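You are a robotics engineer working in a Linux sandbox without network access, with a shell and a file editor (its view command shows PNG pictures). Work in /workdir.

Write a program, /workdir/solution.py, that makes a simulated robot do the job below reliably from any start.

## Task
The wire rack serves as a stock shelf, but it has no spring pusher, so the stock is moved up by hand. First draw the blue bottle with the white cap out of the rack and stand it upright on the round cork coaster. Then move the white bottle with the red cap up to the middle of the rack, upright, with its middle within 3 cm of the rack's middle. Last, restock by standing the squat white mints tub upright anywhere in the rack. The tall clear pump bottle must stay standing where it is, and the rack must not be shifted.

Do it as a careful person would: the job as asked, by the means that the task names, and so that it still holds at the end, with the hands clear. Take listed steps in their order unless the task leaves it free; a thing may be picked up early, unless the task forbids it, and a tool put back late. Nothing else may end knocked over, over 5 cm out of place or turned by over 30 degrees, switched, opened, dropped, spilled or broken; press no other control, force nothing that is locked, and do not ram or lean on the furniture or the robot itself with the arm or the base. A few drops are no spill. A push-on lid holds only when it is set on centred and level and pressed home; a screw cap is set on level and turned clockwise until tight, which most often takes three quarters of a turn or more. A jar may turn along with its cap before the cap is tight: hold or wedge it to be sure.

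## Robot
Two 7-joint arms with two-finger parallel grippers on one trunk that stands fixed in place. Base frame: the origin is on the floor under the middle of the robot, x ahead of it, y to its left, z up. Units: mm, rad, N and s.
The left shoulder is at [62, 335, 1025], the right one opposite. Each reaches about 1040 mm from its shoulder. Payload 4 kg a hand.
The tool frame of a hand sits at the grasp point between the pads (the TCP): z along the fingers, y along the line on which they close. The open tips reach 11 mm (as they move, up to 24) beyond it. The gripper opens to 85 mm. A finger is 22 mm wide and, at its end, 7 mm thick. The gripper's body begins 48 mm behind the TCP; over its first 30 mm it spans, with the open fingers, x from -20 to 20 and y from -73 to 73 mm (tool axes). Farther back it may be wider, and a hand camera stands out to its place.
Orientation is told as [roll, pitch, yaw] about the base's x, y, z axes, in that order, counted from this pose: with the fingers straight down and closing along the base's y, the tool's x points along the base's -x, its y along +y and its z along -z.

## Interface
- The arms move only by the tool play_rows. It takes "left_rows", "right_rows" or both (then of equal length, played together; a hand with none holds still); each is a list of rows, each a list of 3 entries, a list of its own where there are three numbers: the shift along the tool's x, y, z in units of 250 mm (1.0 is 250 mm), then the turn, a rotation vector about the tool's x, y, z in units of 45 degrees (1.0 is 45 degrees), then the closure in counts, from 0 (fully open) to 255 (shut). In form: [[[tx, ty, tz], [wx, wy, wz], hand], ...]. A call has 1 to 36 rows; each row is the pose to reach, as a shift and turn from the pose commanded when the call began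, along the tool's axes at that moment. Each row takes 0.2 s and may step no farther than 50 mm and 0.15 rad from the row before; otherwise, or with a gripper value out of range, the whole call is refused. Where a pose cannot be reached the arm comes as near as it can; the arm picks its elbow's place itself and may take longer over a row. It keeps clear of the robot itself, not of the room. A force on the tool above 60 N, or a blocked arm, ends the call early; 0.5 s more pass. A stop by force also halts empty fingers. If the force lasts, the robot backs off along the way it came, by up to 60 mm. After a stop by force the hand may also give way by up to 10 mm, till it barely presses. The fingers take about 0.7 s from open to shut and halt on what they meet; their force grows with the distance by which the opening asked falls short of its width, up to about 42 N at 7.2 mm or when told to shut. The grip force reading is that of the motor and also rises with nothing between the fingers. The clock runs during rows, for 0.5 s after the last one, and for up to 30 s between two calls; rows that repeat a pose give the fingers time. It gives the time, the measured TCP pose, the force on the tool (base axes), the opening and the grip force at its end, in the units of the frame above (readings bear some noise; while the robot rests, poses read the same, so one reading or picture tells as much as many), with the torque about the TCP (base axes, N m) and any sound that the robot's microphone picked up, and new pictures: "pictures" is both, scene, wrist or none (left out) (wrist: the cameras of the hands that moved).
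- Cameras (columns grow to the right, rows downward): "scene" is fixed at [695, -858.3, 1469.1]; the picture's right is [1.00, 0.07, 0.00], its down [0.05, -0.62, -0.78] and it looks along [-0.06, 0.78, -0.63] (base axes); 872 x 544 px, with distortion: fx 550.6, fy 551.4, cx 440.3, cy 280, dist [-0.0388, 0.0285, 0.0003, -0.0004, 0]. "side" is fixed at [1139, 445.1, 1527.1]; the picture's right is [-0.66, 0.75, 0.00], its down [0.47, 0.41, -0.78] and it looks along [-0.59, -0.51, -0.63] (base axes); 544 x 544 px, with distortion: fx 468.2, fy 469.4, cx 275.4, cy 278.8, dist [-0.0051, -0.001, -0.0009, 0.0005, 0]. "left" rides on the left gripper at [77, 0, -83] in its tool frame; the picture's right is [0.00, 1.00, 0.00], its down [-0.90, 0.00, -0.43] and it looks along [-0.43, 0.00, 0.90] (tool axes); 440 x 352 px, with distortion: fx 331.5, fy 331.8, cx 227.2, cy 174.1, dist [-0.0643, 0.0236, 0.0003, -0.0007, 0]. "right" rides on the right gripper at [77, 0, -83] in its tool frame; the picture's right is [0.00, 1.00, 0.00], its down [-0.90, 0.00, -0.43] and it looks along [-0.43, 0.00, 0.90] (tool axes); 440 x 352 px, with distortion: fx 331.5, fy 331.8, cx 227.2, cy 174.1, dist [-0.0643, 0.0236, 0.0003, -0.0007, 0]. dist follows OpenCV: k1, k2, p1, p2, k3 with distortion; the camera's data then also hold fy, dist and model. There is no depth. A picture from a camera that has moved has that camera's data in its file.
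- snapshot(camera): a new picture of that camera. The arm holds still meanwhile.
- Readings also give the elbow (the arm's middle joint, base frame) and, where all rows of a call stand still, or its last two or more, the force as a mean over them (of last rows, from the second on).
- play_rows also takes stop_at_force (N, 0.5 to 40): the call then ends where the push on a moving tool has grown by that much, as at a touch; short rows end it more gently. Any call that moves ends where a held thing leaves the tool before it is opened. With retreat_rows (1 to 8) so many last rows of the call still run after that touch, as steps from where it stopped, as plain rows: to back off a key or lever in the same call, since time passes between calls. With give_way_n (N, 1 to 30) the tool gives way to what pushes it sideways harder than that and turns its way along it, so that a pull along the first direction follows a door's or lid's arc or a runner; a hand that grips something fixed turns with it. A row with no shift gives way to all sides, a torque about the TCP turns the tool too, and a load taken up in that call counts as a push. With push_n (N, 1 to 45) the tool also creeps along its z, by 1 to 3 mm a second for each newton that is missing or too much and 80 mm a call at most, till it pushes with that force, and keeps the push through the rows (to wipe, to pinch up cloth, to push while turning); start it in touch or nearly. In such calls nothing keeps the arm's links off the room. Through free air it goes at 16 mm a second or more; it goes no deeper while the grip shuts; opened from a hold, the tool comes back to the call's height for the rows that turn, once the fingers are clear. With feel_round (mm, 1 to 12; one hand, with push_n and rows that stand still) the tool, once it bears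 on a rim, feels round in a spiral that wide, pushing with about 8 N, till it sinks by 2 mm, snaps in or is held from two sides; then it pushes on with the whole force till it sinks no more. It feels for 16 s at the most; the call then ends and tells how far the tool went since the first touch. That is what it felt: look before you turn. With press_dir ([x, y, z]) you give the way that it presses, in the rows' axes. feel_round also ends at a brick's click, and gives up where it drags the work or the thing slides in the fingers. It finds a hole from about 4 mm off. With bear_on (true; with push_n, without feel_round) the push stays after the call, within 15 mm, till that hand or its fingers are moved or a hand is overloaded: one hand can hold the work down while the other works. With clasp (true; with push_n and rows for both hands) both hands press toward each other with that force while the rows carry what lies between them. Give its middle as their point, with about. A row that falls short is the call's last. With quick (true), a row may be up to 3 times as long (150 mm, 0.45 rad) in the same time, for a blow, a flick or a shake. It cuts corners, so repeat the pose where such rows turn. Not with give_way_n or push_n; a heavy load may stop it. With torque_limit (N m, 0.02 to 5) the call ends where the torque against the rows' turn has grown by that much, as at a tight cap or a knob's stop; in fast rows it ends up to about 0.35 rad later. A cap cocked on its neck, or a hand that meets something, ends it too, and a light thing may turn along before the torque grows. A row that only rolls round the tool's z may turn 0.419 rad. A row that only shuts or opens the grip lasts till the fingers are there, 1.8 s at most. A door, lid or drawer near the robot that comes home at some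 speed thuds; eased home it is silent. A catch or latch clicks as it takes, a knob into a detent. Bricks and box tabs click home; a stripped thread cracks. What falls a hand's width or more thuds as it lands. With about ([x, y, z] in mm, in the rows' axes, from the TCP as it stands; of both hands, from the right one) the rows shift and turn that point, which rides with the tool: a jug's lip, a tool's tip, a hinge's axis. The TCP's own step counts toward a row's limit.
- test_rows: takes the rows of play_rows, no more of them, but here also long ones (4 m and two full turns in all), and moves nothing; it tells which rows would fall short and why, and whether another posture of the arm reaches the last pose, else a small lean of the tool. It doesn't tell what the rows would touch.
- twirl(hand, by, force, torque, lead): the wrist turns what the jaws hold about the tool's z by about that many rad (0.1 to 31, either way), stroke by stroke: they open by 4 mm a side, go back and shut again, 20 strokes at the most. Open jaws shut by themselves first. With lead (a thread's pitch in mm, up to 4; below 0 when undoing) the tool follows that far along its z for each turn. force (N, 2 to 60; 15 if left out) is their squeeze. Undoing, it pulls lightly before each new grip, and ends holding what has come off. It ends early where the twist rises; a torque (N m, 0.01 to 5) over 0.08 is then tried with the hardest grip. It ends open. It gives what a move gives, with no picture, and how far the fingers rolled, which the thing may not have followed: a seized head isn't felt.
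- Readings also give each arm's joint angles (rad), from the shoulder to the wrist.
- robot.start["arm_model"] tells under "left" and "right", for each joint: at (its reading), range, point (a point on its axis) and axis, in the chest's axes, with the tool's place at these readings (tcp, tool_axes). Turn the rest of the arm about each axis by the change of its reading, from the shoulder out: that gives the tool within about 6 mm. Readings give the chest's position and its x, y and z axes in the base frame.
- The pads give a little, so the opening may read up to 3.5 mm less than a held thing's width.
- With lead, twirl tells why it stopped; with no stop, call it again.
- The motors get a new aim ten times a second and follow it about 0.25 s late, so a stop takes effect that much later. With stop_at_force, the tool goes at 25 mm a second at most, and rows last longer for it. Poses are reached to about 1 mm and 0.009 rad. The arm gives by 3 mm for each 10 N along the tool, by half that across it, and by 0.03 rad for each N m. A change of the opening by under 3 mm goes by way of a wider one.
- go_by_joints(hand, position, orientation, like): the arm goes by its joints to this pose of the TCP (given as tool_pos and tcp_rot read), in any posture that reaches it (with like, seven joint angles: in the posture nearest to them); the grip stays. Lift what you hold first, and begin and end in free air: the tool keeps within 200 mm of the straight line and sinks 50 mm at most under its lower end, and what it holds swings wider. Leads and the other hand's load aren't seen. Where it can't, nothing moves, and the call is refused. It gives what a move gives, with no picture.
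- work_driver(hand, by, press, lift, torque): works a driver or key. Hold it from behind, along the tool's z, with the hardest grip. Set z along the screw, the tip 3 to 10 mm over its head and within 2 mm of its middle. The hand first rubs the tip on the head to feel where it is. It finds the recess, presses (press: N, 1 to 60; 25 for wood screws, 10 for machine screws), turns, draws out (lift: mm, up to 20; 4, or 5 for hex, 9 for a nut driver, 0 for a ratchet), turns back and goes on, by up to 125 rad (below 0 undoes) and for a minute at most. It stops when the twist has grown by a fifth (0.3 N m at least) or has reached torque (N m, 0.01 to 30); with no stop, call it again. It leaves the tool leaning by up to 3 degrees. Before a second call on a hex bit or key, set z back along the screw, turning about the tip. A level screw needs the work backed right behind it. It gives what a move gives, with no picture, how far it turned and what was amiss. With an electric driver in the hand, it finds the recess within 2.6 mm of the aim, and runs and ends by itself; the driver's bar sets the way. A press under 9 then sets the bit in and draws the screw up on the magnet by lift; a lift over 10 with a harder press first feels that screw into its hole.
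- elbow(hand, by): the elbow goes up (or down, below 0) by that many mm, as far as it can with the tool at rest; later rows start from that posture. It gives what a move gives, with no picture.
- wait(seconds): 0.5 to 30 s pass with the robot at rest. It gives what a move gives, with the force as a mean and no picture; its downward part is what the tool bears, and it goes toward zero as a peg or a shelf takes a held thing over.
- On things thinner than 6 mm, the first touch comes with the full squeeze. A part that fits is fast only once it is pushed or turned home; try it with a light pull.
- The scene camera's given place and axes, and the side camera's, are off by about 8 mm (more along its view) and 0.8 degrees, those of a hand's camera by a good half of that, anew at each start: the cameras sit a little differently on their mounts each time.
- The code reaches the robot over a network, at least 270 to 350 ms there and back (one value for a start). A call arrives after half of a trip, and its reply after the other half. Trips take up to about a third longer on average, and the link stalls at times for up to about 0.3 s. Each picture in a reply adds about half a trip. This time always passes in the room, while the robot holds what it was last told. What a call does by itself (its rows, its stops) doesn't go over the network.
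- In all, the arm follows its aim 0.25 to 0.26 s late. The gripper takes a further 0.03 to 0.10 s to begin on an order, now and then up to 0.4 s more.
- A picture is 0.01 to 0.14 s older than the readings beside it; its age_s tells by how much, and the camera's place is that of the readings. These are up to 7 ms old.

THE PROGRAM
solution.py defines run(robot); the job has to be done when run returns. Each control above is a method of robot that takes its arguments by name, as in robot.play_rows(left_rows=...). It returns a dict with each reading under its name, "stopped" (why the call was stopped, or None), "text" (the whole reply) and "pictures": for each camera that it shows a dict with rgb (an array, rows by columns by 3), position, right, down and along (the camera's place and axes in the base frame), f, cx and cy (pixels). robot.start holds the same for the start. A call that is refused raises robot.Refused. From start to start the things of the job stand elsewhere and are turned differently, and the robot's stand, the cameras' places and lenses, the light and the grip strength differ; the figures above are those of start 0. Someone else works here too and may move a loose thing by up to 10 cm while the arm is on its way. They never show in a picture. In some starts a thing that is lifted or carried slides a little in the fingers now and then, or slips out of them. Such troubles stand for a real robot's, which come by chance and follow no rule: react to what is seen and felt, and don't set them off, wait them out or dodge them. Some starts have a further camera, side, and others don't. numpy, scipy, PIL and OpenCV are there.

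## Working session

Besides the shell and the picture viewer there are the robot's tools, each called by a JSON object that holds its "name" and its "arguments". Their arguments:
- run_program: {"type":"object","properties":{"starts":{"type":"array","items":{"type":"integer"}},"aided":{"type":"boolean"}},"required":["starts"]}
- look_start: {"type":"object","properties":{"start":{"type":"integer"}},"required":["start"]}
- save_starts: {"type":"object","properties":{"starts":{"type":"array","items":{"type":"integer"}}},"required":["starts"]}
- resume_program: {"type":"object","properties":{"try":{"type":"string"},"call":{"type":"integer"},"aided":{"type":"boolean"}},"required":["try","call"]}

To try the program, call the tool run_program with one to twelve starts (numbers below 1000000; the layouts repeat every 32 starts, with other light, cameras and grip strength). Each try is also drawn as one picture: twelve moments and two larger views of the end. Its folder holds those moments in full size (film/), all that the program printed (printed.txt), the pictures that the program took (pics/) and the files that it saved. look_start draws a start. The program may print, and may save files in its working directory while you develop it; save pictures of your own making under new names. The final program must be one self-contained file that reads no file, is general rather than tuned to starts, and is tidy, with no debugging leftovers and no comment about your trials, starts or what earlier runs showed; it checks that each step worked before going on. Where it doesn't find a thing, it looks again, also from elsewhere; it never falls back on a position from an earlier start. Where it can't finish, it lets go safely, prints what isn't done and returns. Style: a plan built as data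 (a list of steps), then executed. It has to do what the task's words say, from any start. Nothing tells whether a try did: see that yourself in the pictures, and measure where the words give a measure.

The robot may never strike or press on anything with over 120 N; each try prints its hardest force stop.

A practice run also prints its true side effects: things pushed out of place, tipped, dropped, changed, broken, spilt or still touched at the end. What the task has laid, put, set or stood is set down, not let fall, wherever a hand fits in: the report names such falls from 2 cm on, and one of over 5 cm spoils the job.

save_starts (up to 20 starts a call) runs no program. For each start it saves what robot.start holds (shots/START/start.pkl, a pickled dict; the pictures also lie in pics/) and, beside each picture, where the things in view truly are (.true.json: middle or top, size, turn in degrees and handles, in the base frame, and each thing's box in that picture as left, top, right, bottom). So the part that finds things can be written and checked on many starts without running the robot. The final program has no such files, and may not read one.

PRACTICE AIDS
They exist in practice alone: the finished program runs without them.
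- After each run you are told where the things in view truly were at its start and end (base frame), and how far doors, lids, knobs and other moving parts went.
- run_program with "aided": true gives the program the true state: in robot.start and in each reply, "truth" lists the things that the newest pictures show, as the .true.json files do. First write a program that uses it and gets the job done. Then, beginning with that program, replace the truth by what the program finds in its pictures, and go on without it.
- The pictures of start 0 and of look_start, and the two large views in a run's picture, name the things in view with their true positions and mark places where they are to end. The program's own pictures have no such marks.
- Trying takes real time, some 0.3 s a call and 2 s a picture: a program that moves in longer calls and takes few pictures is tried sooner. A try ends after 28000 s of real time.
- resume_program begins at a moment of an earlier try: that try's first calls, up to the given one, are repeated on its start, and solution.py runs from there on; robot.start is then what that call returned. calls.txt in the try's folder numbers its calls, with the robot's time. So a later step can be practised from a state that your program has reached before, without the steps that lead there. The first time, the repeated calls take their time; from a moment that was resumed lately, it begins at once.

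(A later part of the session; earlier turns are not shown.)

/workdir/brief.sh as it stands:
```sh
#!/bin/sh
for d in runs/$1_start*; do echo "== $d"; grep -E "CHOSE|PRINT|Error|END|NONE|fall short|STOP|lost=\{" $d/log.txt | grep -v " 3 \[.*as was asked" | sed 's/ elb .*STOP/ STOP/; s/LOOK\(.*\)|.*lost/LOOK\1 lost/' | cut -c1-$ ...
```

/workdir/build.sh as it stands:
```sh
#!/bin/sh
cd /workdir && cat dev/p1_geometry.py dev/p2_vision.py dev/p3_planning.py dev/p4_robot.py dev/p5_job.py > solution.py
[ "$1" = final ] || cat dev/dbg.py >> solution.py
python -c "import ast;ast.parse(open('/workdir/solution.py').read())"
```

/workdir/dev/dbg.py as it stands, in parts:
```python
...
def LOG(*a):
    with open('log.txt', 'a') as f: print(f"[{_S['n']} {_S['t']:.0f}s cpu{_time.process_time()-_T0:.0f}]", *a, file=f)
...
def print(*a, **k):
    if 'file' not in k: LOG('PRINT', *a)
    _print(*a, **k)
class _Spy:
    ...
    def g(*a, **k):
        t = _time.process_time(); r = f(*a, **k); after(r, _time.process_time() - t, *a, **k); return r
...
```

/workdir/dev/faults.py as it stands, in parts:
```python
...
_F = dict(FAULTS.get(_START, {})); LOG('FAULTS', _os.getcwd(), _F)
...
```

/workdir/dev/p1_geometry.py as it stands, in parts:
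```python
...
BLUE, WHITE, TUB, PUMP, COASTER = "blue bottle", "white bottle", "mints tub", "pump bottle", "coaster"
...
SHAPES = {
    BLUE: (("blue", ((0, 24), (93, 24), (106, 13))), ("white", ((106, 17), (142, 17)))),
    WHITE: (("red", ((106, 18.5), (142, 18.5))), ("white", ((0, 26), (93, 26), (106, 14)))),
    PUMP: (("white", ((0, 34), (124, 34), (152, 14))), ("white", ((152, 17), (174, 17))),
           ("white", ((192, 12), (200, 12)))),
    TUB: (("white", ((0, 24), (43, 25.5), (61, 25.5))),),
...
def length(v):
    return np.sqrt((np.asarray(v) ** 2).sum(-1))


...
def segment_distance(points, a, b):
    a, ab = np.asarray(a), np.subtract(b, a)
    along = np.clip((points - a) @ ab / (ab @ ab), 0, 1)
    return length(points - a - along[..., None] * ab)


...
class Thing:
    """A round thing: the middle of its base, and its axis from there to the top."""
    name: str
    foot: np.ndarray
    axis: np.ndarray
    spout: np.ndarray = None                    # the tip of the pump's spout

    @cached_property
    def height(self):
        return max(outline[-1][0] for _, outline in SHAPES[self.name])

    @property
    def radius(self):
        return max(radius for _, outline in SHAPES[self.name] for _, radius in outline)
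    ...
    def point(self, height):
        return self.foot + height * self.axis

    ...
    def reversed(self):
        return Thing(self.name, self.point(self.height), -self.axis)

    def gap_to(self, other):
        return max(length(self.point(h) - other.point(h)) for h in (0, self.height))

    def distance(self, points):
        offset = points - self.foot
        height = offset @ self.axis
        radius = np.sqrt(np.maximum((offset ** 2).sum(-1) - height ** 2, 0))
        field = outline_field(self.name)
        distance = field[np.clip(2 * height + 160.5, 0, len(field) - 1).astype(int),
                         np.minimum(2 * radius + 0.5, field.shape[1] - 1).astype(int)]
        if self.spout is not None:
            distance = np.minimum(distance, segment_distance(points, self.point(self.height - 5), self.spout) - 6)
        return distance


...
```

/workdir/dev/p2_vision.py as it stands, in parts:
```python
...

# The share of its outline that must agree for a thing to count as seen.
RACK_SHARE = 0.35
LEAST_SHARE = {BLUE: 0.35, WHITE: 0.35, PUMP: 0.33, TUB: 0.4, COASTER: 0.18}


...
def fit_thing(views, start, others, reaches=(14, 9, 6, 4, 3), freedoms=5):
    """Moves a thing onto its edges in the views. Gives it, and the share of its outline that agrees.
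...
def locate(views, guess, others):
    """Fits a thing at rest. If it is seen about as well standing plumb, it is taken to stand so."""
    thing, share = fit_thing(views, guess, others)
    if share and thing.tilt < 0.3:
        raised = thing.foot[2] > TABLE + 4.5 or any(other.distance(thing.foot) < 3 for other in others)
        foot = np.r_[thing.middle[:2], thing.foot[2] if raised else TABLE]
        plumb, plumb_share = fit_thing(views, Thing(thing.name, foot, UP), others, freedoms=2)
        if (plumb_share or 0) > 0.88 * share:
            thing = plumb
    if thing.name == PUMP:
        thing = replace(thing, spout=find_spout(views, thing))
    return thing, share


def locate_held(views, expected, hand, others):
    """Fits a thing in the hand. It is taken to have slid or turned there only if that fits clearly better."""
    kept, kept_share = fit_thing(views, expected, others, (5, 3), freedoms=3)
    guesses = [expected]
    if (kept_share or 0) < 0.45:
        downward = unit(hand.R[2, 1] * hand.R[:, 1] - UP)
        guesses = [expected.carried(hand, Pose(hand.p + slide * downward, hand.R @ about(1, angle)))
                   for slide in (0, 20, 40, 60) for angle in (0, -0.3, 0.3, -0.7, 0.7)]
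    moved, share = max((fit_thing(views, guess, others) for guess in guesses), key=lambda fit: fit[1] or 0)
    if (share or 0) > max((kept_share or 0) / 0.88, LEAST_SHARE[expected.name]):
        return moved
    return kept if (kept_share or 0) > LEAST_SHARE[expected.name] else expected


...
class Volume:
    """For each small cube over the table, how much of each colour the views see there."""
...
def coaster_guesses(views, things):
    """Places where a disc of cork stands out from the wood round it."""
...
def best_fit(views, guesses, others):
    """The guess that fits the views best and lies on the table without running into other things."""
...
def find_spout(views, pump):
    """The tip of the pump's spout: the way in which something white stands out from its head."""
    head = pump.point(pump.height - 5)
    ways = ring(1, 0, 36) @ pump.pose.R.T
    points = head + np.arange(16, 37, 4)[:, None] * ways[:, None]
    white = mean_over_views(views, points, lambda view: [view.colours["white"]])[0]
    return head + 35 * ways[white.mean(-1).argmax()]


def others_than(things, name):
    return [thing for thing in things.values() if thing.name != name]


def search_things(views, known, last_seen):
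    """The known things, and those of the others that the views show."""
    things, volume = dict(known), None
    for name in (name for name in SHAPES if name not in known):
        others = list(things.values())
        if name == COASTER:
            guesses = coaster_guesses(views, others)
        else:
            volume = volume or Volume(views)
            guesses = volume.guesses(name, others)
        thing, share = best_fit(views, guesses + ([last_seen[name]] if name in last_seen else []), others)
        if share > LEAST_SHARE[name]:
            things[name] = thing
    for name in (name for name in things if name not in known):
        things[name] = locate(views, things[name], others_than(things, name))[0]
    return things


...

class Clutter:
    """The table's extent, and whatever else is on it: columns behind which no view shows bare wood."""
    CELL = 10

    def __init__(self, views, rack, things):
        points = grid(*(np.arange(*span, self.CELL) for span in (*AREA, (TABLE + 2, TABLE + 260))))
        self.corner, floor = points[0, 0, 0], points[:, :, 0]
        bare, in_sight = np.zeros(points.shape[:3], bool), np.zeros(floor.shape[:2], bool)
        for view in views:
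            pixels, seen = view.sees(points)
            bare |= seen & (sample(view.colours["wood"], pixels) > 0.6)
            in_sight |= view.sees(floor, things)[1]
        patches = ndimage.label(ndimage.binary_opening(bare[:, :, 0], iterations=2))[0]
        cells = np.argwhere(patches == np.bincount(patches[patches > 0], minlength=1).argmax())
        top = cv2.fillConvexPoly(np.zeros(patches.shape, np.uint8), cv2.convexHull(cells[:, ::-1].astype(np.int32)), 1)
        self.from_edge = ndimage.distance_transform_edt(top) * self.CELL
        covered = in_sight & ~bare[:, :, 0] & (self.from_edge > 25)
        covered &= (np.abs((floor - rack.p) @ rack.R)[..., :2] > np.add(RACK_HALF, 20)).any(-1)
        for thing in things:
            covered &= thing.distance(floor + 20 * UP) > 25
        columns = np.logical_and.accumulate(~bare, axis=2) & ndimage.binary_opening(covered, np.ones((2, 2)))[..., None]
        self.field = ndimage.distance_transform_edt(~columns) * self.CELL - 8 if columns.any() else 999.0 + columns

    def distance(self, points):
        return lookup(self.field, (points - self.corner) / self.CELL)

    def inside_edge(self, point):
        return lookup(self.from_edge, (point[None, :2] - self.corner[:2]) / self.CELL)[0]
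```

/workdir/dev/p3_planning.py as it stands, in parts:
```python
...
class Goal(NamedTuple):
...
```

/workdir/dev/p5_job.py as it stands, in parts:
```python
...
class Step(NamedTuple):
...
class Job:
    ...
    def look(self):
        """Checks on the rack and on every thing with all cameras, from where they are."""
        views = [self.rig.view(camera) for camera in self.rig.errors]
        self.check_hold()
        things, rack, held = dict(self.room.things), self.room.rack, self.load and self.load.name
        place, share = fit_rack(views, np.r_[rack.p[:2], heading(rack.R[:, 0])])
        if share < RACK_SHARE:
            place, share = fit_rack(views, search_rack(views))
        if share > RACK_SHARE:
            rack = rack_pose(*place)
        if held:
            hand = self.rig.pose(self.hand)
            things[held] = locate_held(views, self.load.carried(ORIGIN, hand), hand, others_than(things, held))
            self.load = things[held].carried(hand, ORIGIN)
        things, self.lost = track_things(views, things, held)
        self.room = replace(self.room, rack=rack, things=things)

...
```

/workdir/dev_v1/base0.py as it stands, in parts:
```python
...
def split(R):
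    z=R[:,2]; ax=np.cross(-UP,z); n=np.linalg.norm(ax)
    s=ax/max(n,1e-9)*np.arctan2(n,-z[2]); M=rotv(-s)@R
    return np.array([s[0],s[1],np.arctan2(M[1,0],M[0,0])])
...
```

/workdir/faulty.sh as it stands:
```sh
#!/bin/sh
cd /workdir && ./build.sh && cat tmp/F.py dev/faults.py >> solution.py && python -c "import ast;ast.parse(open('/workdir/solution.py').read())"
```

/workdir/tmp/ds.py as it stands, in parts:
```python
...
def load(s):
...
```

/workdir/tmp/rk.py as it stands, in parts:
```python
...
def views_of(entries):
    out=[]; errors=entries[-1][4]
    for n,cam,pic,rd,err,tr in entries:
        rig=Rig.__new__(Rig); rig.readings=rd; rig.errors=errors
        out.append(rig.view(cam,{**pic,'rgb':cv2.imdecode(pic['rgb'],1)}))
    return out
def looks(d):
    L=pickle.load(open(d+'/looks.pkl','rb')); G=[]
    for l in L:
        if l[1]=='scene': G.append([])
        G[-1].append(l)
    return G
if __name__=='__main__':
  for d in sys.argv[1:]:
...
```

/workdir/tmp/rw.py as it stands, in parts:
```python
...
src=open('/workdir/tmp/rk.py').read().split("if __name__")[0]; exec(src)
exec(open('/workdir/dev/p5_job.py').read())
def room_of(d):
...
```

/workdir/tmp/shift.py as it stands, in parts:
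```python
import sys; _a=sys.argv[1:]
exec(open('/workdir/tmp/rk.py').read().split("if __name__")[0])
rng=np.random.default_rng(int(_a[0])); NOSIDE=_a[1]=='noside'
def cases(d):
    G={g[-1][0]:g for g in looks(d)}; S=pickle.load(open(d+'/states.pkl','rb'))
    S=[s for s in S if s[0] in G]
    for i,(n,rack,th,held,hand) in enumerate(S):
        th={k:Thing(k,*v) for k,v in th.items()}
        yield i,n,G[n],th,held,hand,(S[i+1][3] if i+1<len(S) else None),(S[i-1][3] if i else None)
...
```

{"name": "run_program", "arguments": {"starts": [129,132,133,135,140,141], "aided": true}}

```text
start 129: the program ran to its end; ended at 345 s after 143 calls; force stops 0; side effects: none; picture: runs/014_start129/film.png
truly, at the start (base frame, mm): hand lotion bottle middle [702.0, -204.0, 825.0], turned -90.0 degrees; coaster top [799.0, 242.0, 774.0], turned -141.0 degrees; lens cleaner bottle middle [842.0, -204.0, 825.0], turned -90.0 degrees; wire rack top [772.0, -204.0, 778.0], turned -90.0 degrees; mints tub middle [720.0, -489.0, 794.0], turned -90.0 degrees; hand gel bottle middle [827.0, -286.0, 848.0], turned -90.0 degrees; hand lotion cap middle [702.0, -204.0, 892.0], turned -90.0 degrees; mints cap middle [720.0, -489.0, 820.0], turned -90.0 degrees; gel pump middle [827.0, -278.0, 961.0], slid to -0.0 (shut 0.0, open 14.0); gel pump collar middle [827.0, -286.0, 860.0], turned -90.0 degrees
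truly, at the end (base frame, mm): hand lotion bottle middle [798.0, 241.0, 831.0], turned -119.0 degrees; coaster top [799.0, 242.0, 774.0], turned -141.0 degrees; lens cleaner bottle middle [770.0, -202.0, 836.0], turned -89.0 degrees; wire rack top [772.0, -204.0, 778.0], turned -90.0 degrees; mints tub middle [775.0, -108.0, 804.0], turned -88.0 degrees; hand gel bottle middle [827.0, -286.0, 848.0], turned -90.0 degrees; gel pump middle [827.0, -278.0, 961.0], slid to -0.0 (shut 0.0, open 14.0); gel pump collar middle [827.0, -286.0, 860.0], turned -90.0 degrees; lens cleaner cap middle [770.0, -202.0, 902.0], turned -89.0 degrees; hand lotion cap middle [798.0, 241.0, 898.0], turned -119.0 degrees
truly, parts that move: gel pump slides from 0 (shut) to 14 (open) mm: -0 at the start, -0 to -0 on the way, -0 at the end; latch of network plug A turns from 0 (shut) to 4 (open) degrees: -0 at the start, -0 to -0 on the way, -0 at the end
Trouble: the blue bottle has slipped out of the fingers

start 132: the program ran to its end; ended at 282 s after 125 calls; force stops 0; side effects: none; picture: runs/014_start132/film.png
truly, at the start (base frame, mm): hand lotion bottle middle [795.0, 177.0, 825.0], turned -91.0 degrees; coaster top [857.0, 541.0, 774.0], turned 174.0 degrees; lens cleaner bottle middle [892.0, 99.0, 825.0], turned -90.0 degrees; wire rack top [832.0, 99.0, 778.0], turned -90.0 degrees; mints tub middle [770.0, -186.0, 794.0], turned -90.0 degrees; hand gel bottle middle [883.0, 16.0, 848.0], turned -91.0 degrees; mints cap middle [770.0, -186.0, 820.0], turned -90.0 degrees; hand lotion cap middle [795.0, 177.0, 892.0], turned -91.0 degrees
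truly, at the end (base frame, mm): hand lotion bottle middle [859.0, 543.0, 831.0], turned -92.0 degrees; coaster top [857.0, 541.0, 774.0], turned 174.0 degrees; lens cleaner bottle middle [833.0, 100.0, 836.0], turned -89.0 degrees; wire rack top [832.0, 99.0, 778.0], turned -90.0 degrees; mints tub middle [833.0, 181.0, 804.0], turned -88.0 degrees; hand gel bottle middle [883.0, 16.0, 848.0], turned -91.0 degrees; hand lotion cap middle [859.0, 543.0, 898.0], turned -92.0 degrees
truly, parts that move: gel pump slides from 0 (shut) to 14 (open) mm: -0 at the start, -0 to -0 on the way, -0 at the end; latch of network plug A turns from 0 (shut) to 4 (open) degrees: -0 at the start, -0 to -0 on the way, -0 at the end

start 133: the program ran to its end; ended at 389 s after 166 calls; force stops 0; side effects: none; picture: runs/014_start133/film.png
truly, at the start (base frame, mm): hand lotion bottle middle [801.0, 126.0, 825.0], turned -90.0 degrees; coaster top [789.0, 498.0, 774.0], turned 96.0 degrees; lens cleaner bottle middle [907.0, 123.0, 825.0], turned -90.0 degrees; wire rack top [837.0, 36.0, 778.0], turned -90.0 degrees; mints tub middle [820.0, -249.0, 794.0], turned -90.0 degrees; hand gel bottle middle [1017.0, -45.0, 848.0], turned -90.0 degrees
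truly, at the end (base frame, mm): hand lotion bottle middle [787.0, 500.0, 831.0], turned -89.0 degrees; coaster top [789.0, 498.0, 774.0], turned 96.0 degrees; lens cleaner bottle middle [836.0, 35.0, 836.0], turned -91.0 degrees; wire rack top [837.0, 36.0, 778.0], turned -90.0 degrees; mints tub middle [836.0, -46.0, 805.0], turned 179.0 degrees; hand gel bottle middle [1017.0, -45.0, 848.0], turned -90.0 degrees; hand lotion cap middle [787.0, 500.0, 898.0], turned -89.0 degrees
truly, parts that move: gel pump slides from 0 (shut) to 14 (open) mm: -0 at the start, -0 to -0 on the way, -0 at the end; latch of network plug A turns from 0 (shut) to 4 (open) degrees: -0 at the start, -0 to -0 on the way, -0 at the end
Trouble: the mints tub has slipped out of the fingers
Trouble: the mints tub is not where it was

start 135: the program ran to its end; ended at 487 s after 176 calls; force stops 0; side effects: mint tub was dropped, not set down; mints tub was let fall 8 cm into its place; picture: runs/014_start135/film.png
truly, at the start (base frame, mm): hand lotion bottle middle [752.0, 45.0, 825.0], turned -90.0 degrees; coaster top [834.0, 310.0, 774.0], turned 22.0 degrees; lens cleaner bottle middle [890.0, 45.0, 825.0], turned -91.0 degrees; wire rack top [822.0, 115.0, 778.0], turned -90.0 degrees; mints tub middle [770.0, -260.0, 794.0], turned -90.0 degrees; hand gel bottle middle [877.0, -91.0, 848.0], turned -90.0 degrees; hand lotion cap middle [752.0, 45.0, 892.0], turned -90.0 degrees; mints cap middle [770.0, -260.0, 820.0], turned -90.0 degrees
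truly, at the end (base frame, mm): hand lotion bottle middle [834.0, 309.0, 831.0], turned -90.0 degrees; coaster top [834.0, 310.0, 774.0], turned 22.0 degrees; lens cleaner bottle middle [820.0, 115.0, 836.0], turned -90.0 degrees; wire rack top [820.0, 115.0, 778.0], turned -91.0 degrees; mints tub middle [820.0, 32.0, 805.0], turned -141.0 degrees; hand gel bottle middle [877.0, -91.0, 848.0], turned -90.0 degrees; hand lotion cap middle [834.0, 309.0, 898.0], turned -90.0 degrees
truly, parts that move: gel pump slides from 0 (shut) to 14 (open) mm: -0 at the start, -0 to -0 on the way, -0 at the end; latch of network plug A turns from 0 (shut) to 4 (open) degrees: -0 at the start, -0 to -0 on the way, -0 at the end
Trouble: the mints tub has slipped out of the fingers
Trouble: the mints tub is not where it was

start 140: the program ran to its end; ended at 328 s after 133 calls; force stops 0; side effects: none; picture: runs/014_start140/film.png
truly, at the start (base frame, mm): hand lotion bottle middle [752.0, 170.0, 825.0], turned -90.0 degrees; coaster top [702.0, 643.0, 774.0], turned 116.0 degrees; lens cleaner bottle middle [892.0, 170.0, 825.0], turned -90.0 degrees; wire rack top [822.0, 170.0, 778.0], turned -90.0 degrees; mints tub middle [770.0, -115.0, 794.0], turned -90.0 degrees; hand gel bottle middle [877.0, 250.0, 849.0], turned -90.0 degrees; hand lotion cap middle [752.0, 170.0, 892.0], turned -90.0 degrees; mints cap middle [770.0, -115.0, 820.0], turned -90.0 degrees; gel pump middle [877.0, 255.0, 962.0], slid to -0.0 (shut 0.0, open 14.0); gel pump collar middle [877.0, 249.0, 861.0], turned -90.0 degrees
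truly, at the end (base frame, mm): hand lotion bottle middle [702.0, 641.0, 831.0], turned -90.0 degrees; coaster top [702.0, 643.0, 774.0], turned 116.0 degrees; lens cleaner bottle middle [820.0, 170.0, 836.0], turned -90.0 degrees; wire rack top [822.0, 170.0, 778.0], turned -90.0 degrees; mints tub middle [820.0, 74.0, 805.0], turned -109.0 degrees; hand gel bottle middle [877.0, 250.0, 849.0], turned -90.0 degrees; hand lotion cap middle [702.0, 641.0, 898.0], turned -90.0 degrees; gel pump middle [877.0, 255.0, 962.0], slid to -0.0 (shut 0.0, open 14.0)
truly, parts that move: gel pump slides from 0 (shut) to 14 (open) mm: -0 at the start, -0 to -0 on the way, -0 at the end; latch of network plug A turns from 0 (shut) to 4 (open) degrees: -0 at the start, -0 to -0 on the way, -0 at the end
Trouble: the blue bottle is not where it was
Trouble: the mints tub is not where it was

start 141: the program ran to its end; ended at 273 s after 107 calls; force stops 0; side effects: none; picture: runs/014_start141/film.png
truly, at the start (base frame, mm): hand lotion bottle middle [752.0, 118.0, 825.0], turned -90.0 degrees; coaster top [839.0, 520.0, 774.0], turned -180.0 degrees; lens cleaner bottle middle [890.0, 118.0, 825.0], turned -91.0 degrees; wire rack top [822.0, 188.0, 778.0], turned -90.0 degrees; mints tub middle [770.0, -167.0, 794.0], turned -90.0 degrees; hand gel bottle middle [877.0, -53.0, 848.0], turned -90.0 degrees; hand lotion cap middle [752.0, 118.0, 892.0], turned -90.0 degrees
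truly, at the end (base frame, mm): hand lotion bottle middle [838.0, 517.0, 831.0], turned -91.0 degrees; coaster top [839.0, 520.0, 774.0], turned -180.0 degrees; lens cleaner bottle middle [821.0, 186.0, 836.0], turned -88.0 degrees; wire rack top [822.0, 188.0, 778.0], turned -90.0 degrees; mints tub middle [823.0, 269.0, 804.0], turned -90.0 degrees; hand gel bottle middle [877.0, -53.0, 848.0], turned -90.0 degrees; hand lotion cap middle [838.0, 517.0, 898.0], turned -91.0 degrees
truly, parts that move: gel pump slides from 0 (shut) to 14 (open) mm: -0 at the start, -0 to -0 on the way, -0 at the end; latch of network plug A turns from 0 (shut) to 4 (open) degrees: -0 at the start, -0 to -0 on the way, -0 at the end
```

```bash
cd /workdir; for s in 129 132 133 135 141; do echo "== $s"; grep -E "FAULTS|PRINT|CHOSE|found" runs/014_start$s/log.txt | sed 1,6d | cut -c1-170; done; grep -E "LOOK" runs/014_start141/log.txt | sed 's/|.*//' | awk '{o=$1; for(i=6;i<=NF;i++) if($i ~ /^(BL|WH|MI)/) o=o" "$i" "$(i+1)" "$(i+2); if(o!=$1) print o}'; grep FAULTS runs/014_start132/log.txt
```

```text
== 129
[19 57s cpu36] CHOSE blue bottle l c1.7 h127-1 play9.0 lean45^ spin[-2.1 -1.6] goal[798.  243.3 774. ] 11.7s
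[30 112s cpu41] PRINT FAKE drop at [ 743.7   20.8 1042.1]
[32 115s cpu41] PRINT Trouble: the blue bottle has slipped out of the fingers
[36 115s cpu45]   found ('blue bottle', array([738.1,  95.1, 792.8])) 0.88 0.8s
[44 132s cpu57] CHOSE blue bottle l c3.3 h72-6 play9.0 lean40v spin[95.1 58. ] goal[798.  243.3 774. ] 9.6s
[79 205s cpu87] CHOSE white bottle r c2.2 h131-3 play9.0 lean32^ spin[-21.7 -21.6] goal[ 771.1 -203.7  778. ] 12.3s
[109 267s cpu111] CHOSE mints tub r c2.5 h53-4 play9.0 lean14^ spin[48.5 51.2] goal[ 773.  -107.8  778. ] 13.2s
== 132
[19 51s cpu36] CHOSE blue bottle l c1.7 h128-0 play9.0 lean41^ spin[2.1 1.8] goal[857.6 542.  774. ] 11.1s
[54 133s cpu60] CHOSE white bottle l c2.2 h131-3 play9.0 lean37^ spin[-16.  -15.9] goal[831.4  98.7 778. ] 10.6s
[65 170s cpu65] PRINT FAKE drop at [841.4 103.8 929.5]
[91 208s cpu92] CHOSE mints tub l c3.9 h57-2 play9.0 lean32^ spin[-28.8 -27.7] goal[833.4 180.5 778. ] 10.7s
== 133
[19 47s cpu36] CHOSE blue bottle l c1.8 h128-2 play9.0 lean32^ spin[1.6 1.6] goal[788.1 498.4 774. ] 10.9s
[54 130s cpu60] CHOSE white bottle l c1.8 h129-3 play9.0 lean40^ spin[-1.3 -1.2] goal[835.9  35.4 778. ] 10.2s
[89 199s cpu88] CHOSE mints tub r c3.2 h57+1 play9.0 lean26^ spin[47.7 50.4] goal[834.1 -46.6 778. ] 10.8s
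[100 238s cpu93] PRINT FAKE drop at [ 795.8 -137.   975.4]
[102 241s cpu93] PRINT Trouble: the mints tub has slipped out of the fingers
[106 241s cpu97]   found ('mints tub', array([ 754. , -197.2,  786.7])) 0.79 1.0s
[114 255s cpu121] CHOSE mints tub r c15.2 h41-9 play9.0 lean114^ spin[ 75.6 -83.1] goal[ 800.  -349.5  793.5]R 21.7s
[120 286s cpu127]   found ('mints tub', array([ 772.4, -136. ,  789.1])) 0.78 1.9s
[120 286s cpu127] PRINT Trouble: the mints tub is not where it was
[132 305s cpu144] CHOSE mints tub r c5.3 h59-3 play9.0 lean33v spin[-107.6   66. ] goal[834.2 -46.6 778. ] 12.4s
== 135
[18 46s cpu34] CHOSE blue bottle l c2.0 h131-3 play9.0 lean41^ spin[-18.6 -18.6] goal[834.9 308.8 774. ] 13.1s
[41 117s cpu49]   found ('blue bottle', array([836.5, 312.3, 772.7])) 0.31 2.5s
[49 134s cpu63] CHOSE white bottle l c1.8 h128-1 play9.0 lean45^ spin[-4.7 -4. ] goal[823.5 113.5 778. ] 10.9s
[79 202s cpu89] CHOSE mints tub r c3.7 h56-1 play9.0 lean29^ spin[ 4.9 22.4] goal[821.5  31.6 778. ] 11.6s
[89 240s cpu94] PRINT FAKE drop at [802.7  13.7 917.8]
[91 243s cpu94] PRINT Trouble: the mints tub has slipped out of the fingers
[94 243s cpu98]   found ('mints tub', array([776.5,  15.8, 791.8])) 0.78 1.1s
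[101 258s cpu154] CHOSE mints tub l c19.3 h50-14 play9.0 lean59v spin[99. 20.] goal[ 740. -140.  768.]R 54.6s
[107 298s cpu159]   found ('mints tub', array([965.3, 435.2, 793.2])) 0.63 1.4s
[107 298s cpu159] PRINT Trouble: the mints tub is not where it was
[116 317s cpu167]   found ('mints tub', array([776.2,  14.5, 794. ])) 0.76 1.6s
[117 317s cpu193] CHOSE mints tub r c16.5 h46-14 play9.0 lean99^ spin[102.4  88.1] goal[ 740.  -350.5  793.5]R 26.2s
[147 402s cpu218] CHOSE mints tub r c5.5 h59-4 play9.0 lean36v spin[82.2 69.8] goal[818.2  31.6 778. ] 9.8s
[165 453s cpu232]   found ('white bottle', array([828.3, 105.8, 767.5])) 0.87 0.9s
[169 461s cpu237]   found ('white bottle', array([818.8, 115.5, 781.5])) 0.69 1.0s
[169 461s cpu239]   found ('mints tub', array([814.3,  42.9, 794.5])) 0.55 1.2s
[176 485s cpu248]   found ('mints tub', array([821.9,  34.1, 778.7])) 0.79 1.6s
== 141
[18 55s cpu33] CHOSE blue bottle l c1.7 h128-0 play9.0 lean41^ spin[2.1 1.8] goal[841.5 522.6 774. ] 11.6s
[28 108s cpu38] PRINT FAKE slide blue bottle
[48 136s cpu54] CHOSE white bottle l c1.7 h127-0 play9.0 lean43^ spin[-0.9 -0.6] goal[822.6 187.3 778. ] 8.0s
[58 168s cpu58] PRINT FAKE slide white bottle
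[78 201s cpu84] CHOSE mints tub l c3.7 h57-1 play9.0 lean31^ spin[-27.4 -25.4] goal[824.5 269.2 778. ] 12.6s
[88 242s cpu90] PRINT FAKE slide mints tub
[31 BL0.03/1.4 bl0.6/36.5 H36.5
[36 BL0.62/0.9 bl0.62/0.9 H0.9
[61 WH0.05/4.4 wh0.19/24.1 H44.2
[66 WH0.63/1.0 wh0.63/1.0 H1.0
[91 MI0.39/10.2 mi0.83/20.2 H20.1
[96 MI0.88/0.3 mi0.87/0.8 H0.3
[0 0s cpu0] FAULTS /workdir/runs/014_start132 {('drop', 'white bottle'): 0.8}
```

```bash
cd /workdir && sed -n '/FAKE/,$p' runs/014_start135/log.txt | grep -E "LOOK|PRINT|CHOSE|found|grasps|STOP" | sed 's/ elb .*STOP/ STOP/; s/blue\[.*pump[^ ]* *[^m]*mint/mint/; s/coas\[.*lost/lost/' | cut -c1-230
```

```text
[89 240s cpu94] PRINT FAKE drop at [802.7  13.7 917.8]
[91 243s cpu94] PRINT Trouble: the mints tub has slipped out of the fingers
[94 243s cpu98]   found ('mints tub', array([776.5,  15.8, 791.8])) 0.78 1.1s
[94 243s cpu98] LOOK 3.7s R[822.9 113.9]-1.4/0.63 bl0.81/4.2 wh0.87/1.8 pu0.79/3.7 co0.39/0.5 mi0.77/0.3 | mint[777  16  23]t87 err[ 1.5 -1.6 -0.4]/-1 lost=
[100 258s cpu100] LOOK 1.2s R[823.5 113.4]-1.5/0.65 bl0.6/3.5 wh0.9/2.0 pu0.78/3.5 co0.47/0.6 mi0.76/1.6 | mint[777  16  23]t87 err[ 1.5 -1.6 -0.4]/-1 lost=
[100 258s cpu104]   grasps [28.2 28.5 32.2 32.4 32.6 33.1 35.5 36.9 38.6 51.1] 4.8s
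[100 258s cpu110]   grasps [19.3 19.4 20.  20.1 20.2 20.7 20.9 23.2 23.4 23.4] 5.6s
[100 258s cpu116]   grasps [19.7 19.9 21.  21.1 29.7 29.8 41.7 43.6 46.  47.9] 5.6s
[101 258s cpu154] CHOSE mints tub l c19.3 h50-14 play9.0 lean59v spin[99. 20.] goal[ 740. -140.  768.]R 54.6s
[107 298s cpu159]   found ('mints tub', array([965.3, 435.2, 793.2])) 0.63 1.4s
[107 298s cpu159] LOOK 4.4s R[822.8 115.1]-1.5/0.65 bl0.64/4.1 wh0.7/4.8 pu0.73/3.2 coNone/0.0 mi0.35/3.1 mi0.64/2.3 | mint[964 434  27]t70 err[214.5 372.8  10.4]/-18 lost=
[107 298s cpu159] PRINT Trouble: the mints tub is not where it was
[110 298s cpu160] LOOK 1.4s R[822.8 115.1]-1.5/0.63 bl0.61/4.0 wh0.7/2.3 pu0.73/2.8 coNone/0.0 mi0.64/0.9 | mint[964 434  27]t70 err[214.5 372.8  10.4]/-18 lost=
[116 317s cpu167]   found ('mints tub', array([776.2,  14.5, 794. ])) 0.76 1.6s
[116 317s cpu167] LOOK 5.3s R[823.4 113.5]-1.4/0.65 bl0.6/3.6 wh0.9/3.1 pu0.78/3.4 co0.5/1.1 mi0.56/11.9 mi0.75/4.3 | mint[777  16  22]t85 err[ 1.7 -2.  -0.6]/-3 lost=
[116 317s cpu175]   grasps [19.3 19.6 19.6 19.9 20.9 24.9 28.5 29.3 31.4 33.1] 8.0s
[116 317s cpu182]   grasps [16.8 17.6 17.8 18.2 19.3 19.4 19.8 20.  20.2 20.7] 6.8s
[116 317s cpu188]   grasps [16.5 17.8 18.1 18.4 18.9 19.5 19.7 20.2 34.8 36.9] 5.6s
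[117 317s cpu193] CHOSE mints tub r c16.5 h46-14 play9.0 lean99^ spin[102.4  88.1] goal[ 740.  -350.5  793.5]R 26.2s
[122 355s cpu195] LOOK 1.8s R[823.1 115.3]-1.6/0.53 bl0.69/3.2 wh0.84/2.6 pu0.72/3.8 co0.41/0.9 mi0.74/5.0 | mint[775  18  26]t91 err[ 0.4  0.8 -0.1]/3 lost=
[124 364s cpu197]    play r 11 5 [756.1, 56.4, 808.1] F [0.5, 0.9, 0.8] op 69.4 STOP stopped in row 11 (right hand): the force on the tool changed by as much as was asked; the commanded pose now lies on the row's line, as far alon
[130 376s cpu202] LOOK 1.5s R[821.3 113.4]-2.2/0.67 MI0.82/1.3 mi0.81/4.6 H1.3 bl0.69/3.1 wh0.95/3.6 pu0.77/3.6 co0.4/0.2 | mint[ 740 -317   80]t89 err[0.8 0.4 1.1]/4 lost=
[132 385s cpu202]    play r 15 3 [738.0, -308.8, 807.3] F [0.0, 0.1, 1.0] op 51.3 STOP stopped in row 14 (right hand): the force on the tool changed by as much as was asked; the commanded pose now lies on the row's line, as far al
[135 385s cpu204] LOOK 1.6s R[821.4 113.4]-2.1/0.65 MI0.79/0.3 mi0.85/3.9 H0.3 bl0.7/3.1 wh0.94/0.8 pu0.77/3.7 co0.47/0.2 | mint[ 739 -351   26]t90 err[1.  0.7 1.3]/3 lost=
[139 390s cpu205] LOOK 1.4s R[821.4 113.4]-2.1/0.66 bl0.7/3.1 wh0.94/0.8 pu0.78/3.6 co0.47/0.1 mi0.83/3.0 | mint[ 739 -351   26]t90 err[-1.   0.7  1.3]/2 lost=
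[146 402s cpu208] LOOK 1.6s R[821.4 113.6]-2.2/0.71 bl0.61/3.6 wh0.92/0.7 pu0.78/3.4 co0.49/0.2 mi0.89/4.5 | mint[ 741 -353   23]t85 err[ 1.4 -1.4  0.1]/-3 lost=
[146 402s cpu213]   grasps [ 5.5  5.8  6.7  7.   7.7  7.7  8.   8.  10.  10.2] 5.0s
[147 402s cpu218] CHOSE mints tub r c5.5 h59-4 play9.0 lean36v spin[82.2 69.8] goal[818.2  31.6 778. ] 9.8s
[152 424s cpu219] LOOK 1.3s R[821.3 113.4]-2.2/0.65 bl0.7/3.1 wh0.94/0.8 pu0.77/3.6 co0.46/0.1 mi0.78/3.6 | mint[ 739 -352   20]t86 err[ 0.4 -0.1 -2.9]/-2 lost=
[160 443s cpu226] LOOK 1.8s R[821.1 114.1]-2.1/0.52 MI0.64/3.3 mi0.74/5.0 H5.0 bl0.64/2.5 wh0.85/3.1 pu0.68/4.2 co0.38/0.5 | mint[790  21  66]t9 err[-0.9  0.5 -0.9]/3 lost=
[162 453s cpu227]    play r 15 3 [819.2, 27.6, 839.6] F [-0.4, 0.2, 0.8] op 50.7 STOP stopped in row 13 (right hand): the force on the tool changed by as much as was asked; the commanded pose now lies on the row's line, as far alo
[165 453s cpu232]   found ('white bottle', array([828.3, 105.8, 767.5])) 0.87 0.9s
[165 453s cpu232] LOOK 5.3s R[821.4 113.4]-2.1/0.49 MI0.43/0.3 mi0.4/1.9 H0.3 bl0.87/3.3 wh0.87/17.4 pu0.71/3.1 co0.53/1.9 wh0.87/0.5 | mint[820  32  11]t0 err[-0.4  0.3 -0.5]/-3 lost=
[169 461s cpu237]   found ('white bottle', array([818.8, 115.5, 781.5])) 0.69 1.0s
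[169 461s cpu239]   found ('mints tub', array([814.3,  42.9, 794.5])) 0.55 1.2s
[169 461s cpu239] LOOK 6.8s R[821.3 113.4]-2.1/0.48 bl0.56/3.5 wh0.8/20.0 pu0.71/3.4 co0.48/1.4 mi0.38/6.6 wh0.86/4.9 mi0.55/0.6 | mint[814  44  27]t0 err[-6.4 11.6 15.7]/0 lost=
[176 485s cpu248]   found ('mints tub', array([821.9,  34.1, 778.7])) 0.79 1.6s
[176 485s cpu248] LOOK 5.6s R[821.4 113.7]-2.2/0.63 bl0.62/3.6 wh0.93/7.6 pu0.78/3.4 co0.51/0.2 mi0.78/22.8 mi0.79/0.1 | mint[821  31  11]t0 err[ 1.3 -1.3 -0.3]/0 lost=
```

```bash
cd /workdir && python - <<'EOF'
def sub(path, a, b):
    s=open(path).read(); assert s.count(a)==1, (path,a,s.count(a)); open(path,'w').write(s.replace(a,b))
p1,p2,p5='dev/p1_geometry.py','dev/p2_vision.py','dev/p5_job.py'
sub(p1,"# the tip of the pump's spout","# from the pump's head to the tip of its spout")
sub(p1,"""            distance = np.minimum(distance, segment_distance(points, self.point(self.height - 5), self.spout) - 6)
""","""            head = self.point(self.height - 5)
            distance = np.minimum(distance, segment_distance(points, head, head + self.spout) - 6)
""")
sub(p2,'''    """The tip of the pump's spout: the way in which something white stands out from its head."""''','''    """The pump's spout: the way in which something white stands out from its head."""''')
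sub(p2,"return head + 35 * ways[","return 35 * ways[")
sub(p2,"""# The share of its outline that must agree for a thing to count as seen.
RACK_SHARE = 0.35
LEAST_SHARE = {BLUE: 0.35, WHITE: 0.35, PUMP: 0.33, TUB: 0.4, COASTER: 0.18}
""","""# The share of its outline that must agree for a thing to count as found.
RACK_SHARE = 0.35
LEAST_SHARE = {BLUE: 0.35, WHITE: 0.35, PUMP: 0.33, TUB: 0.4, COASTER: 0.18}
STILL_THERE = 0.75                              # so much of that will do where the thing is expected
AS_GOOD = 0.88                                  # a likelier pose is preferred with so much of the best share
""")
sub(p2,"if (plumb_share or 0) > 0.88 * share:","if (plumb_share or 0) > AS_GOOD * share:")
sub(p2,"(kept_share or 0) / 0.88,","(kept_share or 0) / AS_GOOD,")
s=open(p2).read()
a=s.index('def search_things('); b=s.index('class Clutter:')
s=s[:a]+'''def search_things(views, known, last_seen, nearby):
    """The known things, and those of the others that the views show (on request only near their last place)."""
    things, volume = dict(known), None
    for name in SHAPES:
        if name in known or (nearby and name not in last_seen):
            continue
        others = list(things.values())
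        if name == COASTER:
            guesses = coaster_guesses(views, others)
        else:
            volume = volume or Volume(views)
            guesses = volume.guesses(name, others, last_seen[name].middle if nearby else None)
        if name in last_seen:
            last = last_seen[name]
            guesses = [last] + [guess for guess in guesses if not nearby or length(guess.middle - last.middle) < NEARBY]
        thing, share = best_fit(views, guesses, others)
        if share > LEAST_SHARE[name]:
            things[name] = thing
    for name in (name for name in things if name not in known):
        things[name] = locate(views, things[name], others_than(things, name))[0]
    return things


def track_things(views, things, held=None, nearby=False):
    """Checks on the things that are not held, and searches for those that have moved or are missing.

    Gives the things, and the names of those that are not found."""
    things, doubtful = dict(things), set()
    for name in (name for name in things if name != held):
        thing, others = things[name], others_than(things, name)
        fit, share = locate(views, thing, others)
        stayed, stayed_share = fit_thing(views, thing, others, (4, 3), freedoms=2)
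        if share is not None and (stayed_share or 0) > AS_GOOD * share:
            fit, share = replace(thing, foot=stayed.foot), max(share, stayed_share)
        unseen = share is not None and share < STILL_THERE * LEAST_SHARE[name]
        if unseen or fit.gap_to(thing) > 9:
            doubtful.add(name)
        if not unseen and fit.gap_to(thing) > 3:
            things[name] = fit
    known = {name: thing for name, thing in things.items() if name not in doubtful}
    found = search_things(views, known, things, nearby)
    return {**things, **found}, SHAPES.keys() - found.keys()


'''+s[b:]
s=s.replace("volume.guesses(name, others, last_seen[name].middle if nearby else None)","volume.guesses(name, others)")
s=s.replace("AS_GOOD = 0.88  ","NEARBY = 160                                    # how far a thing is searched for from where it was\nAS_GOOD = 0.88  ")
open(p2,'w').write(s)
sub(p5,"track_things(views, things, held)","track_things(views, things, held, nearby=True)")
EOF
cat > tmp/replay.py <<'EOF'
import sys; _a=sys.argv[1:]
exec(open('/workdir/tmp/rk.py').read().split("if __name__")[0])
NOSIDE=_a[0]=='noside'
NM={BLUE: ('hand lotion bottle', 57.5), WHITE: ('lens cleaner bottle', 57.5), PUMP: ('hand gel bottle', 80), TUB: ('mints tub', 26), COASTER: ('coaster', 3)}
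def TH(th): 
    o={k:Thing(k,*v) for k,v in th.items()}
    if PUMP in o and o[PUMP].spout is not None and length(o[PUMP].spout)>50: o[PUMP]=replace(o[PUMP],spout=o[PUMP].spout-o[PUMP].point(195))
    return o
def err(t,tr):
    x=tr.get(NM[t.name][0]); return 0 if x is None else max(length(t.point(NM[t.name][1])-x['centre']), abs(np.degrees(t.tilt)-x.get('tilt',0)))
for d in _a[1:]:
    G={g[-1][0]:g for g in looks(d)}; S=pickle.load(open(d+'/states.pkl','rb')); bel=TH(S[0][2]); out=[]; E=[]
    for n,rack,th,held,hand in S[1:]:
        if n not in G: continue
        old=TH(th); g=G[n]; V=views_of([e for e in g if not (NOSIDE and e[1]=='side')]); tr=g[-1][5]
        if held: bel[held]=old[held]
        for k in old:
            if ('FAKE' in open(d+'/log.txt').read()) and err(bel[k],tr)>60 and err(old[k],tr)<10: bel[k]=old[k]
        bel,lost=track_things(V,bel,held,nearby=True)
        for k in bel:
            if k==held or k not in old: continue
            a,b=err(old[k],tr),err(bel[k],tr); E.append((a,b))
            if max(a,b)>5.5 or k in lost: out.append(f"{n}:{k[:2]}{a:.0f}>{b:.0f}{'L' if k in lost else ''}")
    print(d[-9:],'median',np.median(E,0),*out,flush=True)
EOF
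(python tmp/replay.py side runs/014_start{129,132,133,135,140,141} > tmp/s1.txt 2>&1 & python tmp/replay.py noside runs/014_start{129,132,133} > tmp/s2.txt 2>&1; wait); cat tmp/s1.txt; echo; cat tmp/s2.txt
```

```text
_start129 median [1.5 1.5]
_start132 median [1.1 1.1]
_start133 median [1. 1.] 106:mi14>14 113:mi12>14 120:mi3>12 124:mi3>12 131:mi3>12 138:mi3>12
_start135 median [2.  1.8] 107:mi430>2 110:mi430>2 165:wh17>1 169:wh6>1 169:mi21>1
_start140 median [1.6 1.6] 23:co7>7 26:co7>7 32:co7>7 38:co7>7 62:co6>6 68:co6>6 77:co6>6 81:co6>6 88:co6>6 94:co6>6 97:co6>6 103:co6>6 109:pu23>3 109:co6>6 117:pu23>3 117:co6>6 122:pu23>3 122:co6>6 126:pu23>3 126:co6>6 133:co6>6
_start141 median [1.3 1.1] 23:co6>6 31:co1>6 36:co1>6

_start129 median [1.5 1.5]
_start132 median [1.1 1.1]
_start133 median [1. 1.] 106:mi14>14 113:mi12>14 120:mi3>12 124:mi3>12 131:mi3>12 138:mi3>12
```

```bash
cd /workdir && cat >> dev/faults.py <<'EOF'
if _F.get('never'):
    ROUNDS = 2
    def stands_as(a, b): return False
if _F.get('upside'):
    _exec = Job.execute
    def _faulty_exec(self, plan):
        spot = []
        def goals(room):
            if not spot: spot.append(room.things[TUB].reversed())
            return [Goal(spot[0], 0)]
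        _exec(self, [Step('flip', TUB, (), goals, lambda room: room.things[TUB].tilt > 3)])
        LOG('PRINT FAKE flipped'); self.room = None; self.placed.clear(); self.regrips.clear()
        _exec(self, plan[2:])
    Job.execute = _faulty_exec
EOF
cat > tmp/F.py <<'EOF'

FAULTS = {
 161: {'upside': 1},
 164: {('drop', WHITE): 0.05, ('drop', BLUE): 0.3},
 165: {'never': 1},
 167: {('drop', TUB): 0.3, 'noside': 1},
 149: {('drop', WHITE): 0.5, 'noside': 1, ('moved', WHITE): (-40, 70, 0)},
 142: {('drop', BLUE): 0.97, ('drop', TUB): 0.75},
}
EOF
./faulty.sh
```

```text
(no output)
```

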